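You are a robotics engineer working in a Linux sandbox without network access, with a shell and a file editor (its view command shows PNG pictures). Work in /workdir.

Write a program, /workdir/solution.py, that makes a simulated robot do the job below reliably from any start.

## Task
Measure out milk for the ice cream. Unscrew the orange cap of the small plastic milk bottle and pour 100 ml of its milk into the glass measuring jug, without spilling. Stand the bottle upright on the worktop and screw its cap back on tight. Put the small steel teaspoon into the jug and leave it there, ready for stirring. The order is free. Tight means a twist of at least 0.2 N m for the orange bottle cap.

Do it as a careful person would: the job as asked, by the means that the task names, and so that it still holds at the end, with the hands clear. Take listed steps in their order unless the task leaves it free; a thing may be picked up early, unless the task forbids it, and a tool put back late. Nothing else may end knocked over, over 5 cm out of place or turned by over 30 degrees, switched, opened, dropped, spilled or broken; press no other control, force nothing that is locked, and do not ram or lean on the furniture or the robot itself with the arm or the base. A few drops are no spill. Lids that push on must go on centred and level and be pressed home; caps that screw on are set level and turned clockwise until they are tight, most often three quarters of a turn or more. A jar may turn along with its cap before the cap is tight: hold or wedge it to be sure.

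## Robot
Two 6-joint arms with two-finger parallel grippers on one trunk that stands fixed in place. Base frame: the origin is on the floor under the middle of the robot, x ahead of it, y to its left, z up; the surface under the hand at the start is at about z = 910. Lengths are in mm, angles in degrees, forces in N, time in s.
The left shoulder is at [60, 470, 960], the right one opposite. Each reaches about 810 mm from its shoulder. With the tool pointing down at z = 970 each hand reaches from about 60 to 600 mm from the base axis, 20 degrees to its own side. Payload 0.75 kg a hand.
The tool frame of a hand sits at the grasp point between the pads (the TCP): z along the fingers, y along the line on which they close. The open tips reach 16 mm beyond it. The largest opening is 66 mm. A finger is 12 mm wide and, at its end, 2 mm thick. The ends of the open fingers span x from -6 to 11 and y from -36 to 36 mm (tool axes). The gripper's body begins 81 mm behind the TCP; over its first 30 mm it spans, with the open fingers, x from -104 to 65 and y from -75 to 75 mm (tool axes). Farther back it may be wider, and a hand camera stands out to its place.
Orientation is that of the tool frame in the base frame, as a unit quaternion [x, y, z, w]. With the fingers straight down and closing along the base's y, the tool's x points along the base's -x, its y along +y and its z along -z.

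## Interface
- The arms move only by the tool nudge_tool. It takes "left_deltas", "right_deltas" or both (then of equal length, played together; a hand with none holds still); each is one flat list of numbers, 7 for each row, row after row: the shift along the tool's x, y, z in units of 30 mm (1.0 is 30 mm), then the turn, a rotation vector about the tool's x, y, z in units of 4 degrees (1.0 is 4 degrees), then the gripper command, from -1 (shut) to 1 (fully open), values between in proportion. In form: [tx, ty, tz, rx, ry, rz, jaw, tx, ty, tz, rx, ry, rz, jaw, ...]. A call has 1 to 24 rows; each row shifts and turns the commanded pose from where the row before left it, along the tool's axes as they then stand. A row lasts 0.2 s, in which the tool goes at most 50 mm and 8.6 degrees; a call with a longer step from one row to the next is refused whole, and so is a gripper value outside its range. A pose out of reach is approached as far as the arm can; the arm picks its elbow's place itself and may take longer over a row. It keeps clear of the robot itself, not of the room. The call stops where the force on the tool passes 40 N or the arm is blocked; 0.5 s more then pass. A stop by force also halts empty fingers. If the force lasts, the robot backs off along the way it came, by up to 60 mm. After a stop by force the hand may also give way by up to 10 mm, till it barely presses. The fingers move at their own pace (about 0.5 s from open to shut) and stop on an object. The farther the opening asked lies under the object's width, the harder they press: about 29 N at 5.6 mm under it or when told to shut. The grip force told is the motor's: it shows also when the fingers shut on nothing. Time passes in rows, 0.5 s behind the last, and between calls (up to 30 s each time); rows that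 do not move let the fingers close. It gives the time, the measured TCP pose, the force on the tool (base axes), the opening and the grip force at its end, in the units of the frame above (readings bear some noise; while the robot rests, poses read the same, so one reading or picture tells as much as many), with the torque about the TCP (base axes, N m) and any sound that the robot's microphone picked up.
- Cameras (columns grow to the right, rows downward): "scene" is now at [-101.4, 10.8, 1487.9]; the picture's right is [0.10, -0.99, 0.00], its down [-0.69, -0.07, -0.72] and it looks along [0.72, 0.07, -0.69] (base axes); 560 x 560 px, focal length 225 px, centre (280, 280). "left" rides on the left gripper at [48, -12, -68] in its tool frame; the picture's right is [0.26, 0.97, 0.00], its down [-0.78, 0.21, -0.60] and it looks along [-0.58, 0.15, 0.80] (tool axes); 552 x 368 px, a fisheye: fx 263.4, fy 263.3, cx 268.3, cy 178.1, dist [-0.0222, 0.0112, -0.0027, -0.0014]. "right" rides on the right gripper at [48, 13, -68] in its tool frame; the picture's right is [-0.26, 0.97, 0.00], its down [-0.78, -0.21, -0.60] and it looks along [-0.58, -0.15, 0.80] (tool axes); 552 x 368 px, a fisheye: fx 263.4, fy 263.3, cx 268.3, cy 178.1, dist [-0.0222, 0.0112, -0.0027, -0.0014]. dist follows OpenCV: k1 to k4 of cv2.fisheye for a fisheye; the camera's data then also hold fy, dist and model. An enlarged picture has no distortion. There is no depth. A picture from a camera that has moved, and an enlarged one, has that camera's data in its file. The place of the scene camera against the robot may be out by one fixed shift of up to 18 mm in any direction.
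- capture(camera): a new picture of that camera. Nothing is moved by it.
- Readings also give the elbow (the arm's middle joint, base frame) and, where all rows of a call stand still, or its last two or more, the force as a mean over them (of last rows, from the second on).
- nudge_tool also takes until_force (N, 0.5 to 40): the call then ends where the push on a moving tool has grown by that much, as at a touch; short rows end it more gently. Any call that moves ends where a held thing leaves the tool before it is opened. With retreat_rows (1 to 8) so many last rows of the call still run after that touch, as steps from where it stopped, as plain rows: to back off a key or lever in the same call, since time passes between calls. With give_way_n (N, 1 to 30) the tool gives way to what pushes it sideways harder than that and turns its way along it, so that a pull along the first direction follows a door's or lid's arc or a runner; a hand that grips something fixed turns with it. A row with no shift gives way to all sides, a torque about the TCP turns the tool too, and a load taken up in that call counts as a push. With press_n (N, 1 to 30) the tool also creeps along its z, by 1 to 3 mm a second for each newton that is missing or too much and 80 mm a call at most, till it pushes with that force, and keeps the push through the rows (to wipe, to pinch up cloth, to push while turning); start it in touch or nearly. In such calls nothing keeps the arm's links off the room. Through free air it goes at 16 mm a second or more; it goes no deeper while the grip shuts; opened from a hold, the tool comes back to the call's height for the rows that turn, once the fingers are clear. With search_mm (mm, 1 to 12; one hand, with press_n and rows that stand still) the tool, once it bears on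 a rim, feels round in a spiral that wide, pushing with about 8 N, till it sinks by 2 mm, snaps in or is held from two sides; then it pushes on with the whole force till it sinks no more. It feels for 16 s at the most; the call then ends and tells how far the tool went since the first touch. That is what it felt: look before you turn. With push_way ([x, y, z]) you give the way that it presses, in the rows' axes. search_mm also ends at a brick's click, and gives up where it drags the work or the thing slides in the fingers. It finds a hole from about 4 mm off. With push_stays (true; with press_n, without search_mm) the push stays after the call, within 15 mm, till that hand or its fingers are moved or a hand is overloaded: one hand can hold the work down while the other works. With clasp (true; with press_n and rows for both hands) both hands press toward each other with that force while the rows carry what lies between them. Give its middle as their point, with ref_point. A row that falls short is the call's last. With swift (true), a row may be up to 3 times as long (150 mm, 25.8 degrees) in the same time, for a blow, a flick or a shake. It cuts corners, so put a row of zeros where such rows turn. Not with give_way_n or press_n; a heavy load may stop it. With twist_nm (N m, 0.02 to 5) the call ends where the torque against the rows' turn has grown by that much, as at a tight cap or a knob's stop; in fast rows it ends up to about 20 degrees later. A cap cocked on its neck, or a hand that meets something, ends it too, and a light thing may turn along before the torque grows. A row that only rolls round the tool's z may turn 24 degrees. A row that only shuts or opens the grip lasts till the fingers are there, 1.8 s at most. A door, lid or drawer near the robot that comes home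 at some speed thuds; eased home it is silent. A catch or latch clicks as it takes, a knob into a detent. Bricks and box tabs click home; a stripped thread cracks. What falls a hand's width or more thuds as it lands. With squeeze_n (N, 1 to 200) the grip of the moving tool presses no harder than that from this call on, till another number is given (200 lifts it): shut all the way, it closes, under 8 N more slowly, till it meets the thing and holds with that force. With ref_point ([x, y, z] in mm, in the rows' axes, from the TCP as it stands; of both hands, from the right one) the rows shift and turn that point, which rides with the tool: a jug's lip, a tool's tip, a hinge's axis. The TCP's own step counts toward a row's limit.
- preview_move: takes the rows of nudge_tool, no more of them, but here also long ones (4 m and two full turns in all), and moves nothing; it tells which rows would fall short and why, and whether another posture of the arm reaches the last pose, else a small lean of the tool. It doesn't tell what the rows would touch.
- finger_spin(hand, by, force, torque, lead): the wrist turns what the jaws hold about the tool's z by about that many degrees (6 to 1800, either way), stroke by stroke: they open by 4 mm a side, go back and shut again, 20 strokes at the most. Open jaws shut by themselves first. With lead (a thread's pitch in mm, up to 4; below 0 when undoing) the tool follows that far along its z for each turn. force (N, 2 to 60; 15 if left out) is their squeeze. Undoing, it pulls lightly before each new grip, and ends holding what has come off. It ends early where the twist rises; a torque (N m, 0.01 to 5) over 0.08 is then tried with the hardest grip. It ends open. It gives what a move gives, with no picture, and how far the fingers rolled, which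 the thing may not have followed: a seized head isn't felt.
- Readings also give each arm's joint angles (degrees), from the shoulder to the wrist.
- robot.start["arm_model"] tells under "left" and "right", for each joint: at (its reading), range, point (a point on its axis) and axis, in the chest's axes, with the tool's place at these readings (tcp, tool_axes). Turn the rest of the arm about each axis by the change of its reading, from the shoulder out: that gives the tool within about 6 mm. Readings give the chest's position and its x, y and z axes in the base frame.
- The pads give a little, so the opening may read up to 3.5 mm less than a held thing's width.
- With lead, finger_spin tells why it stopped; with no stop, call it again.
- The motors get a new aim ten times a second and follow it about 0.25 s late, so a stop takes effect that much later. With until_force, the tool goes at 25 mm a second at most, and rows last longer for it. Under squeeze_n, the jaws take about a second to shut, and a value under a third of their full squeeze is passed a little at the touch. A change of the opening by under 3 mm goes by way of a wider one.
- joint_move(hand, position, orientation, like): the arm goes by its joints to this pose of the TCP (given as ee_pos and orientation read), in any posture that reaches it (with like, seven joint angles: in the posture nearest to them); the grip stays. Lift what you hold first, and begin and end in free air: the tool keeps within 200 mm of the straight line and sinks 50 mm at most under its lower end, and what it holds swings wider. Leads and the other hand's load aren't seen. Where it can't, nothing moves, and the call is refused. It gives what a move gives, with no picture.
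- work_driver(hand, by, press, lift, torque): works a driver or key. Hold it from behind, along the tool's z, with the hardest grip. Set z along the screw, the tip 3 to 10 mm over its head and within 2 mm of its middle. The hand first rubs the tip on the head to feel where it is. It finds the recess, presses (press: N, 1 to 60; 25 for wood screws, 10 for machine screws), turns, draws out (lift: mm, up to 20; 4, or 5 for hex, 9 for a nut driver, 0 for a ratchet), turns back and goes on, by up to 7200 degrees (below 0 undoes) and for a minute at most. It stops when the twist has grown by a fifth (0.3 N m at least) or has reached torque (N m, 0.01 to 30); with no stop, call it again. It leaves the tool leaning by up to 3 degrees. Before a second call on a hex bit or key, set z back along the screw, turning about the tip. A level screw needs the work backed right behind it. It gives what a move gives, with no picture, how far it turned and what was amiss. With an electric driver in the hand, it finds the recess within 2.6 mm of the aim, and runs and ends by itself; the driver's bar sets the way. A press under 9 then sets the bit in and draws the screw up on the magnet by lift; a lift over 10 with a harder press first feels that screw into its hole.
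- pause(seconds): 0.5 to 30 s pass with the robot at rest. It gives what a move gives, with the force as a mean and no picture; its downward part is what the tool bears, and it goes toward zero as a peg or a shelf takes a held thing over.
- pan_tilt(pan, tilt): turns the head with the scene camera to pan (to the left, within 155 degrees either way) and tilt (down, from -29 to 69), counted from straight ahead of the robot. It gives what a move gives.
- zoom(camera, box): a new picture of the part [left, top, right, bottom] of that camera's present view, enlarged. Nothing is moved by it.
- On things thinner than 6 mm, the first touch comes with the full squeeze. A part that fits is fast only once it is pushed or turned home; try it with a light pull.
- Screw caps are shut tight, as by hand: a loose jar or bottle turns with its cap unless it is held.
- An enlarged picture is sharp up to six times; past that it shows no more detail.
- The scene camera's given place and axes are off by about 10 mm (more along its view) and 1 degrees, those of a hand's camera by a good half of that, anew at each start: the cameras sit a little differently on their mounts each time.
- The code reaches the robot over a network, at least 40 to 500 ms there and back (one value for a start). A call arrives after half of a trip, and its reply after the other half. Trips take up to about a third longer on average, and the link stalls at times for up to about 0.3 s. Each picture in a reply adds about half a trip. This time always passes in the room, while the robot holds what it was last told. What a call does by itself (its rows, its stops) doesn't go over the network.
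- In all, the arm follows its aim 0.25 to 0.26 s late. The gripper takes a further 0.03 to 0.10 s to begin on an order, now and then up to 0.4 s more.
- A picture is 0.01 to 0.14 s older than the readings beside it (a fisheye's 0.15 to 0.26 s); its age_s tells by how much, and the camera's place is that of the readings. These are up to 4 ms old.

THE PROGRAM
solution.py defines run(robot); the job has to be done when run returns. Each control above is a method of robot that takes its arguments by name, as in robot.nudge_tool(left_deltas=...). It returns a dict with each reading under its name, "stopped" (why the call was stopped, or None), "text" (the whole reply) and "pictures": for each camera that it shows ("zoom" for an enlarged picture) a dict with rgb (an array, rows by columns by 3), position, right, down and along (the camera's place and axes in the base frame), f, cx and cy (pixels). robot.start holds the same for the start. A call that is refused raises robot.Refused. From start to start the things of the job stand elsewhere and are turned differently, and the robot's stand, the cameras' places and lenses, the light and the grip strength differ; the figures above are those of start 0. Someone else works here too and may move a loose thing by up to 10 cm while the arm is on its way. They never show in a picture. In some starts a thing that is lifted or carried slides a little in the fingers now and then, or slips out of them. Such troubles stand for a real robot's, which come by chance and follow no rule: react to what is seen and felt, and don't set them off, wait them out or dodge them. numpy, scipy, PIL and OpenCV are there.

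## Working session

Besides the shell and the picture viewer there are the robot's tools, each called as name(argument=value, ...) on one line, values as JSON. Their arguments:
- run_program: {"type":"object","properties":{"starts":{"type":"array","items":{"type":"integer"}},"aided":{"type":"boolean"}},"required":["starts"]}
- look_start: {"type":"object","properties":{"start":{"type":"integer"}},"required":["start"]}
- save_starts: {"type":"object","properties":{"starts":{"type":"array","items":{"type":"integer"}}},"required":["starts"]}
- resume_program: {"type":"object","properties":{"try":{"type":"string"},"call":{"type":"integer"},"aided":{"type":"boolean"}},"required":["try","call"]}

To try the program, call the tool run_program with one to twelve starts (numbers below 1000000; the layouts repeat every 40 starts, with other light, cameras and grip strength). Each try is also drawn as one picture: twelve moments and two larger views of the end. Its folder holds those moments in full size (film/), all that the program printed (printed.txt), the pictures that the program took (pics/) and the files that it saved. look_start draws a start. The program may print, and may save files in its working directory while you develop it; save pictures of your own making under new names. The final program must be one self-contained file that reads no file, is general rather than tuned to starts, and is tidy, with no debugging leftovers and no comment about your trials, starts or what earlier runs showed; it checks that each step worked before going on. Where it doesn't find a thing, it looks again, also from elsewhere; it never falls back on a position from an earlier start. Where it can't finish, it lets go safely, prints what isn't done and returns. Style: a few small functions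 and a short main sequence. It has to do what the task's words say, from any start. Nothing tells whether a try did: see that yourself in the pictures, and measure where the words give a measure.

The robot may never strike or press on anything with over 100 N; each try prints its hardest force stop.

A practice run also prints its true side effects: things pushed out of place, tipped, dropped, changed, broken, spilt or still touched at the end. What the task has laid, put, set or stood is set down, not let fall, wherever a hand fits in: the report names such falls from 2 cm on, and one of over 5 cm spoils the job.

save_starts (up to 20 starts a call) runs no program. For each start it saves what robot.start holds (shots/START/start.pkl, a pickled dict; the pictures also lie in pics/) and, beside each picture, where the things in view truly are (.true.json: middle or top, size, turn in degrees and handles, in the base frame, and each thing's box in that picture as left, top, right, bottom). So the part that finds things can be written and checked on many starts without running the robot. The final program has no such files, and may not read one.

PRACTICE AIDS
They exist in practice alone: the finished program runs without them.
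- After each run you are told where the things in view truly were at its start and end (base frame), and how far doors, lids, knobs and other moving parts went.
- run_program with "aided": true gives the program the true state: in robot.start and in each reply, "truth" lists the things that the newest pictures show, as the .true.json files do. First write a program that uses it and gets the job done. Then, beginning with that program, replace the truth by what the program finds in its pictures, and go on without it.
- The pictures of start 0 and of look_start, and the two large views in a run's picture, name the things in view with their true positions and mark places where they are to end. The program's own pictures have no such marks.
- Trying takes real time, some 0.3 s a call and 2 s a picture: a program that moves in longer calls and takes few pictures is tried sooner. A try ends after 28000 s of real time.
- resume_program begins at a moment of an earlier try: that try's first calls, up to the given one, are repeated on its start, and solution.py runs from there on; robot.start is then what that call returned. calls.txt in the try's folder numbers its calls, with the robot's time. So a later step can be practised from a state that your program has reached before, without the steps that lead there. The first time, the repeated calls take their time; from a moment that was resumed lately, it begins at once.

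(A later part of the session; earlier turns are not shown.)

View /tmp/m.png

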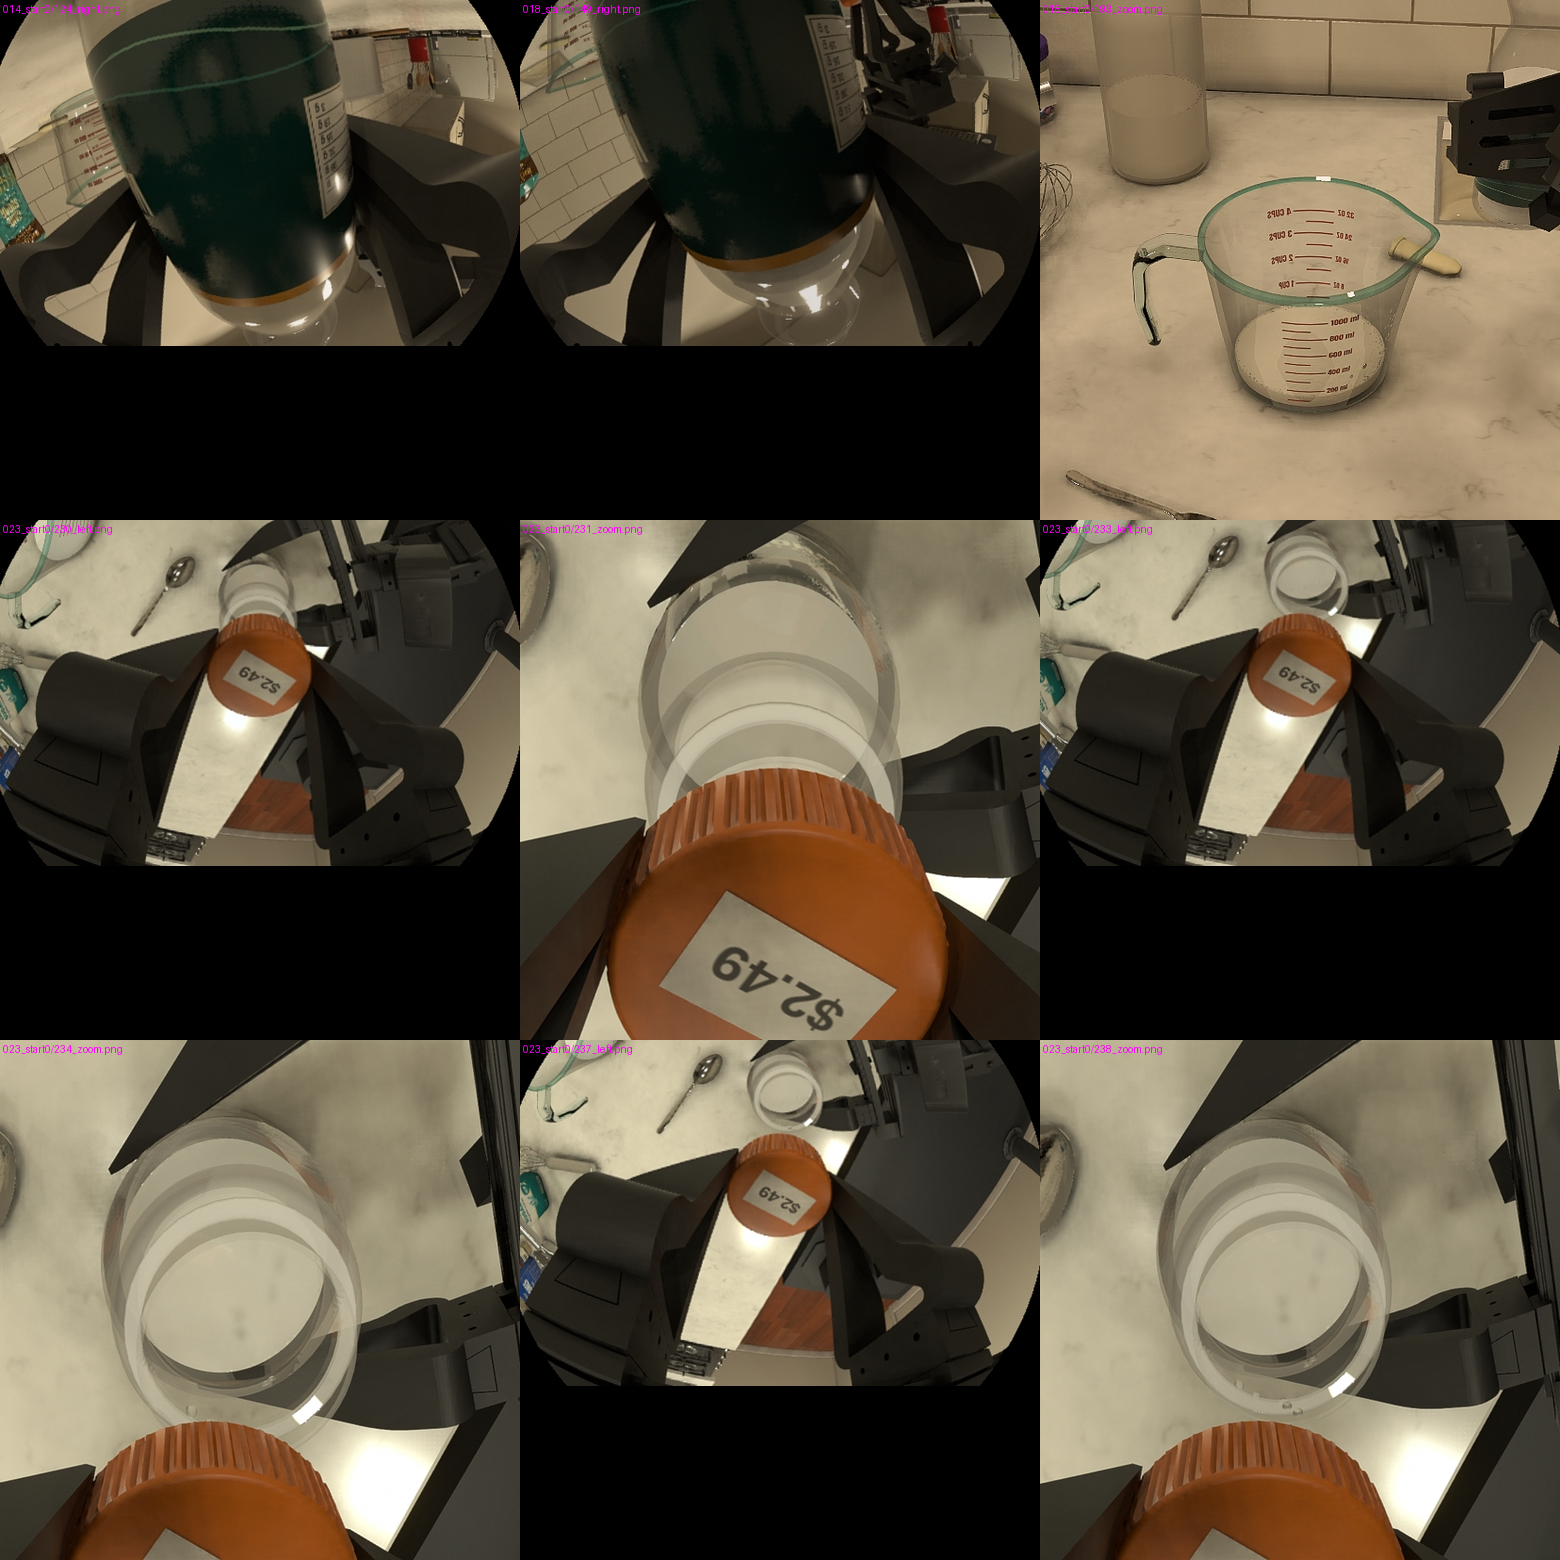

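```bash
cd /workdir; cat dev/t3.py | cut -c1-240; grep -v "^   saw" runs/011_start0/printed.txt | cut -c1-200 | tail -32; ls runs | head -30 | tr '\n' ' '
```

```text
N=[0]
def see(A,near,new=False,**kw):
    v=A.look(); D=[]
    dr=[]; x0=np.r_[near,0,0]; x,sc=fit(v,bottle_model(v),x0,[10,10,10,4,4],(12,6,3,2),draw=dr)
    if sc<.7:
        x2,sc2=find_bottle(v,near,draw=D)
        if sc2>sc: x,sc,dr=x2,sc2,D
    N[0]+=1; save(f'fit{N[0]:02d}.png',picture(dr[0],1)); print('   saw',x,round(sc,2))
    return A.learn(x,new,**kw)
def run(robot):
  try: run2(robot)
  finally: pickle.dump(LOG,open('log.pkl','wb'))

H=175-68
def take(R,C,M,ds=(170,100,60,40)):
    for d in ds:
        R.go(C-[0,0,H]-M[:,2]*d,M,tag=f'd{d}',fix=3 if d<70 else 0); C=see(R,C,d==ds[0])
    R.go(C-[0,0,H]-M[:,2]*32,M,tag='d32',fix=3)
    R.go(C-[0,0,H]+M[:,2]*2,M,tag='in',mm=8)
    R.grip(-1); return C
def tell(A):
    T=A.truth
    print('   TRUE',[(n[:6],T[n]['centre'],T[n]['yaw'],T[n]['tilt']) for n in ('small milk bottle','orange bottle cap') if n in T])
def run2(robot):
    s=robot.start; T=truth(s); sc=View(s['pictures']['scene'])
    R=Hand(robot,'right'); L=Hand(robot,'left')
    C=np.array(T['orange bottle cap']['centre'])
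    M=side(0,12)
    R.swing(C-M[:,2]*220+[0,0,30],side(0,45),'a')
    take(R,C,M)
    R.go(R.p+[0,0,40],tag='lift',fix=1)
    W=np.array([380,110,TOP+68.]); M=side(38,12)
    R.go(W+[0,0,40],M,tag='carry',fix=1)
    R.go(W+[0,0,25],M,tag='pre',mm=5)
    R.go(W-[0,0,25],M,tag='down',mm=4,until_force=5); R.sync()
    R.grip(1); C=R.p+[0,0,H]
    R.go(R.p-M[:,2]*110,M,tag='back',mm=10)
    for a in (-15,-100):
        Mc=side(a,90); P=C+[0,0,60]+Mc[:,0]*65
        (L.swing if a==-15 else L.go)(P,Mc,tag='over'); C=see(L,C)
    Mc=side(-55,90); CL=C
    L.go(C+[0,0,70]+Mc[:,0]*30,Mc,tag='wait'); 
    take(R,R.p+M[:,2]*110+[0,0,H],M,(100,60,40))
    Mc=side(-55,90)@rot('z',140); C=CL
    L.go(C+[0,0,40],Mc,tag='40',fix=1); C=see(L,C,tilt=(9,9))
    L.go(C+[0,0,7],Mc,tag='on',mm=6,fix=3); C=see(L,C,tilt=(9,9)); tell(L)
    L.go(C+[0,0,7],Mc,tag='on',mm=6,fix=3)
    L.grip(-1); L.look(); tell(L)
    pickle.dump({h.h:{k:v for k,v in h.__dict__.items() if k not in('robot',)} for h in (R,L)},open('state.pkl','wb'))
    for k in range(10):
        r=L.go(R=fk(L.s,L.aim+L.slack)[1]@rot('z',-29),tag='turn'); R.read(r); R.rep(); L.look(); tell(L)
  89.2 l grip p=[ 364.   114.6 1092.6] dp=[ 2.1 -0.5  0.3] dR=[ 0.1 -0.3  0. ] q=[  50   25   49   -2  107 -143] F=[-1.   3.3  3.4] Mz=-0.02 w=38.7 g=29.2  
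   TRUE [('small ', [358.0, 117.0, 1000.0], 33.0, 0), ('orange', [358.0, 117.0, 1085.0], 33.0, 0)]
  91.8 l turn p=[ 363.1  115.9 1092.9] dp=[1.2 0.9 0.6] dR=[-0.1 -0.5  0. ] q=[  50   24   51   -2  107 -115] F=[-0.3  1.2 -6.5] Mz=-0.08 w=38.7 g=28.9  
  91.8 r  p=[381.7 112.2 973.7] dp=[ 0.6  1.7 -3.7] dR=[-0.8 -0.2  0.5] q=[  70   37   82 -112   36  125] F=[-2.1 -2.7  2.9] Mz=-0.21 w=58.6 g=28.6  
   TRUE [('small ', [357.0, 117.0, 1000.0], 33.0, 0), ('orange', [357.0, 118.0, 1085.0], 62.0, 1)]
  94.4 l turn p=[ 362.8  116.1 1093.2] dp=[0.9 1.  0.9] dR=[-0.1 -0.2 -0.2] q=[ 50  24  50  -2 107 -86] F=[0.1 2.4 3.8] Mz=-0.1 w=38.7 g=29.0  
  94.4 r  p=[380.7 112.7 973.5] dp=[-0.4  2.2 -3.9] dR=[-0.5  0.1  0.5] q=[  71   37   82 -112   36  125] F=[-1.6 -3.8  2.7] Mz=0.02 w=58.6 g=29.0  
   TRUE [('small ', [357.0, 117.0, 1000.0], 33.0, 0), ('orange', [357.0, 117.0, 1085.0], 91.0, 0)]
  97.0 l turn p=[ 363.1  116.4 1093.7] dp=[1.2 1.3 1.4] dR=[ 0.1 -0.2  0.2] q=[ 50  24  50  -2 107 -56] F=[-13.5  16.1  -5.9] Mz=-0.08 w=38.7 g=28.4  
  97.0 r  p=[380.8 112.7 973.6] dp=[-0.3  2.2 -3.7] dR=[-0.4  0.2  0.4] q=[  71   37   82 -112   36  125] F=[-1.8 -2.5  2.2] Mz=-0.06 w=58.6 g=28.4  
   TRUE [('small ', [357.0, 117.0, 1000.0], 33.0, 0), ('orange', [357.0, 117.0, 1086.0], 121.0, 1)]
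  99.6 l turn p=[ 363.5  115.9 1093.8] dp=[1.6 0.8 1.5] dR=[-0.1 -0.2  0.2] q=[ 50  24  50  -2 107 -27] F=[ 5.6 -3.4 13.6] Mz=-0.07 w=38.7 g=29.2  
  99.6 r  p=[381.5 112.6 973.5] dp=[ 0.4  2.1 -3.8] dR=[-0.2  0.3  0.2] q=[  71   37   82 -112   36  125] F=[-1.7 -3.6  2.9] Mz=0.15 w=58.6 g=28.9  
   TRUE [('small ', [357.0, 117.0, 1000.0], 33.0, 0), ('orange', [358.0, 117.0, 1086.0], 149.0, 1)]
 102.2 l turn p=[ 363.   116.2 1093.8] dp=[1.1 1.1 1.5] dR=[-0.1 -0.4  0.2] q=[ 50  24  50  -2 107   2] F=[ 9.4 -7.6 18.7] Mz=-0.16 w=38.7 g=29.2  
 102.2 r  p=[381.4 112.5 973.5] dp=[ 0.3  2.  -3.9] dR=[-0.4  0.2  0.3] q=[  71   37   82 -112   36  125] F=[-2.3 -2.3  3.5] Mz=0.09 w=58.6 g=29.0  
   TRUE [('small ', [357.0, 117.0, 1000.0], 33.0, 0), ('orange', [357.0, 117.0, 1086.0], 179.0, 1)]
 104.8 l turn p=[ 361.9  116.3 1094.3] dp=[0.1 1.2 2. ] dR=[-0.1 -0.3  0. ] q=[ 50  24  50  -2 107  31] F=[-1.7  5.4  2.4] Mz=-0.14 w=38.7 g=29.3  
 104.8 r  p=[381.  112.8 973.4] dp=[-0.1  2.3 -4. ] dR=[-0.5 -0.   0.5] q=[  71   37   82 -112   36  125] F=[-1.3 -2.1  3.3] Mz=-0.13 w=58.6 g=28.5  
   TRUE [('small ', [357.0, 117.0, 1000.0], 33.0, 0), ('orange', [357.0, 118.0, 1087.0], -152.0, 0)]
 107.3 l turn p=[ 361.6  116.1 1094.5] dp=[-0.2  1.   2.2] dR=[-0.1 -0.2 -0.1] q=[ 50  24  50  -2 107  59] F=[ 3.9 -1.8 10.6] Mz=-0.06 w=38.7 g=28.9  
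 107.3 r  p=[381.  112.8 973.4] dp=[-0.1  2.3 -4. ] dR=[-0.5 -0.   0.5] q=[  71   37   82 -112   36  125] F=[-1.9 -1.5  3.2] Mz=0.01 w=58.6 g=28.7  
   TRUE [('small ', [357.0, 117.0, 1000.0], 33.0, 0), ('orange', [356.0, 117.0, 1087.0], -123.0, 0)]
 109.9 l turn p=[ 362.1  115.9 1095.1] dp=[0.2 0.8 2.8] dR=[-0.2 -0.1  0.3] q=[ 50  24  50  -2 107  89] F=[-5.9 10.3  4.9] Mz=-0.06 w=38.7 g=28.6  
 109.9 r  p=[381.1 112.7 973.4] dp=[-0.   2.2 -4. ] dR=[-0.5  0.1  0.4] q=[  71   37   82 -112   36  125] F=[-1.6 -3.4  2.3] Mz=0.12 w=58.6 g=28.8  
   TRUE [('small ', [357.0, 117.0, 1000.0], 33.0, 0), ('orange', [357.0, 117.0, 1087.0], -94.0, 0)]
 112.5 l turn p=[ 362.4  115.5 1095.4] dp=[0.5 0.4 3.1] dR=[-0.3 -0.2 -0. ] q=[ 50  24  50  -2 107 118] F=[ 1.8  2.1 13.8] Mz=-0.12 w=38.7 g=28.4  
 112.5 r  p=[381.3 112.6 973.4] dp=[ 0.2  2.1 -3.9] dR=[-0.5  0.2  0.4] q=[  71   37   82 -112   36  125] F=[-2.5 -2.7  2.9] Mz=0.09 w=58.6 g=28.4  
   TRUE [('small ', [357.0, 117.0, 1000.0], 33.0, 0), ('orange', [357.0, 117.0, 1088.0], -65.0, 0)]
 115.0 l turn p=[ 362.4  115.1 1095.4] dp=[ 0.6 -0.   3.1] dR=[-0.4 -0.7  0.1] q=[ 50  24  50  -2 107 147] F=[-4.5  8.4  7.5] Mz=-0.03 w=38.7 g=29.5  
 115.0 r  p=[381.2 112.7 973.4] dp=[ 0.1  2.2 -4. ] dR=[-0.5  0.1  0.4] q=[  71   37   82 -112   36  125] F=[-2.1 -1.2  3. ] Mz=-0.01 w=58.6 g=29.0  
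   TRUE [('small ', [357.0, 117.0, 1000.0], 33.0, 0), ('orange', [357.0, 117.0, 1088.0], -36.0, 1)]
002_start1 004_start3 005_start0 006_start0 007_start0 008_start0 009_start3 010_start0 011_start0 012_start0 013_start0 014_start0 015_start0 016_start0 017_start0 018_start0 019_start0 020_start0 021_start0 022_start0 023_start0 024_start41 024_start42 024_start45 024_start50 024_start55 024_start60 024_start62 024_start67 025_start0 
```

```bash
cd /workdir; cut -c1-210 runs/021_start0/printed.txt | tail -28; cat dev/lib.py
```

```text
 260.6 l turn p=[ 361.9  117.  1093.9] dp=[-0.5  1.9  3.5] dR=[-0.4  0.3 85.7] q=[  50   24   51   -2  107 -128] F=[-4.5  5.4 -6.1] Mz=-0.05 w=38.8 g=28.5 stopped in row 6 (left hand): the torque grew by the am
   TRUE [('small ', [356.0, 117.0, 1001.0], 28.0, 1), ('orange', [356.0, 119.0, 1086.0], 51.0, 1)]
time: 262.6
left_ee_pos: [360.1, 121.8, 1091.7]
left_orientation: [1.0, 0.023, 0.003, -0.016]
left_force: [-4.8, 4.1, -5.0]
left_mean force: [-4.73, 4.85, -4.97]
left_moment: [-0.14, -0.27, -0.01]
left_width: 38.8
left_gripper_force: 28.8
left_joint angles: [49.9, 23.6, 0.0, 50.9, -1.5, 106.6, -127.9]
left_elbow: [173.0, 337.3, 1210.9]
right_ee_pos: [378.9, 110.2, 993.4]
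right_orientation: [-0.238, 0.729, 0.21, 0.606]
right_force: [1.1, 2.7, 1.2]
right_mean force: [1.46, 2.68, 0.8]
right_moment: [-0.07, 0.25, 0.09]
right_width: 58.4
right_gripper_force: 28.6
right_joint angles: [70.6, 35.8, 0.0, 82.0, -112.5, 35.9, 124.8]
right_elbow: [134.1, -259.7, 1171.2]
chest position: [0.2, -0.0, 960.1]
chest axes: [[1.0, 0.0, 0.0], [0.0, 1.0, 0.0], [0.0, 0.0, 1.0]]
head pan, tilt: [5.8, 43.8]
 264.1 l more p=[ 361.6  117.  1093.8] dp=[-0.8  1.9  3.4] dR=[-0.3  0.3 85.5] q=[  50   24   51   -2  107 -128] F=[ -9.4  11.5 -12.4] Mz=0.25 w=38.8 g=29.0  
   TRUE [('small ', [355.0, 117.0, 1001.0], 28.0, 1), ('orange', [355.0, 119.0, 1085.0], 51.0, 1)]
 265.8 l more p=[ 361.4  116.9 1094. ] dp=[-1.   1.8  3.6] dR=[-0.3  0.3 85.1] q=[  50   24   51   -2  107 -128] F=[-15.7  16.1 -16.9] Mz=0.69 w=38.8 g=28.9  
   TRUE [('small ', [355.0, 117.0, 1001.0], 28.0, 1), ('orange', [355.0, 119.0, 1086.0], 51.0, 1)]
import glob,json,pickle,os,sys
for _f in sorted(glob.glob('/workdir/src/[a-c]_*.py')): exec(open(_f).read())
np.set_printoptions(precision=2,suppress=True,linewidth=200)
def load(f):
    p=json.load(open(f.replace('.png','.json'))); p['rgb']=cv2.imread(f)[...,::-1].copy(); return p
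def draw(v,shape,p,size=400,zoom=2):
    im=cv2.resize(v.rgb,None,fx=zoom,fy=zoom,interpolation=cv2.INTER_CUBIC)
    if p is None: return cv2.resize(im,(size,size))
    U=np.concatenate([v.project(p@e.points) for e in shape(p.inv@v.camera.p)])*zoom
    for u in U: cv2.circle(im,tuple(np.clip(u,-9999,9999).astype(int)),1,(255,0,255),-1)
    U=np.clip(U,0,im.shape[1::-1]); c=(U.max(0)+U.min(0))/2; h=int(np.ptp(U,axis=0).max()*1.15)+10
    return cv2.resize(cv2.getRectSubPix(im,(h,h),tuple(map(float,c))),(size,size),interpolation=cv2.INTER_AREA)
def sheet(ims,cols,name='/tmp/a.png'):
    ims=list(ims)+[ims[0]*0]*(-len(ims)%cols); cv2.imwrite(name,np.vstack([np.hstack(ims[i:i+cols]) for i in range(0,len(ims),cols)])[...,::-1])
def true_pose(t):
    n=t['name']; return standing(t['centre'],t['yaw']).moved([24 if 'jug' in n else -70 if 'spoon' in n else 0,0,0])
NAMES={'teaspoon':SPOON,'glass measuring jug':JUG,'small milk bottle':BOTTLE}
```

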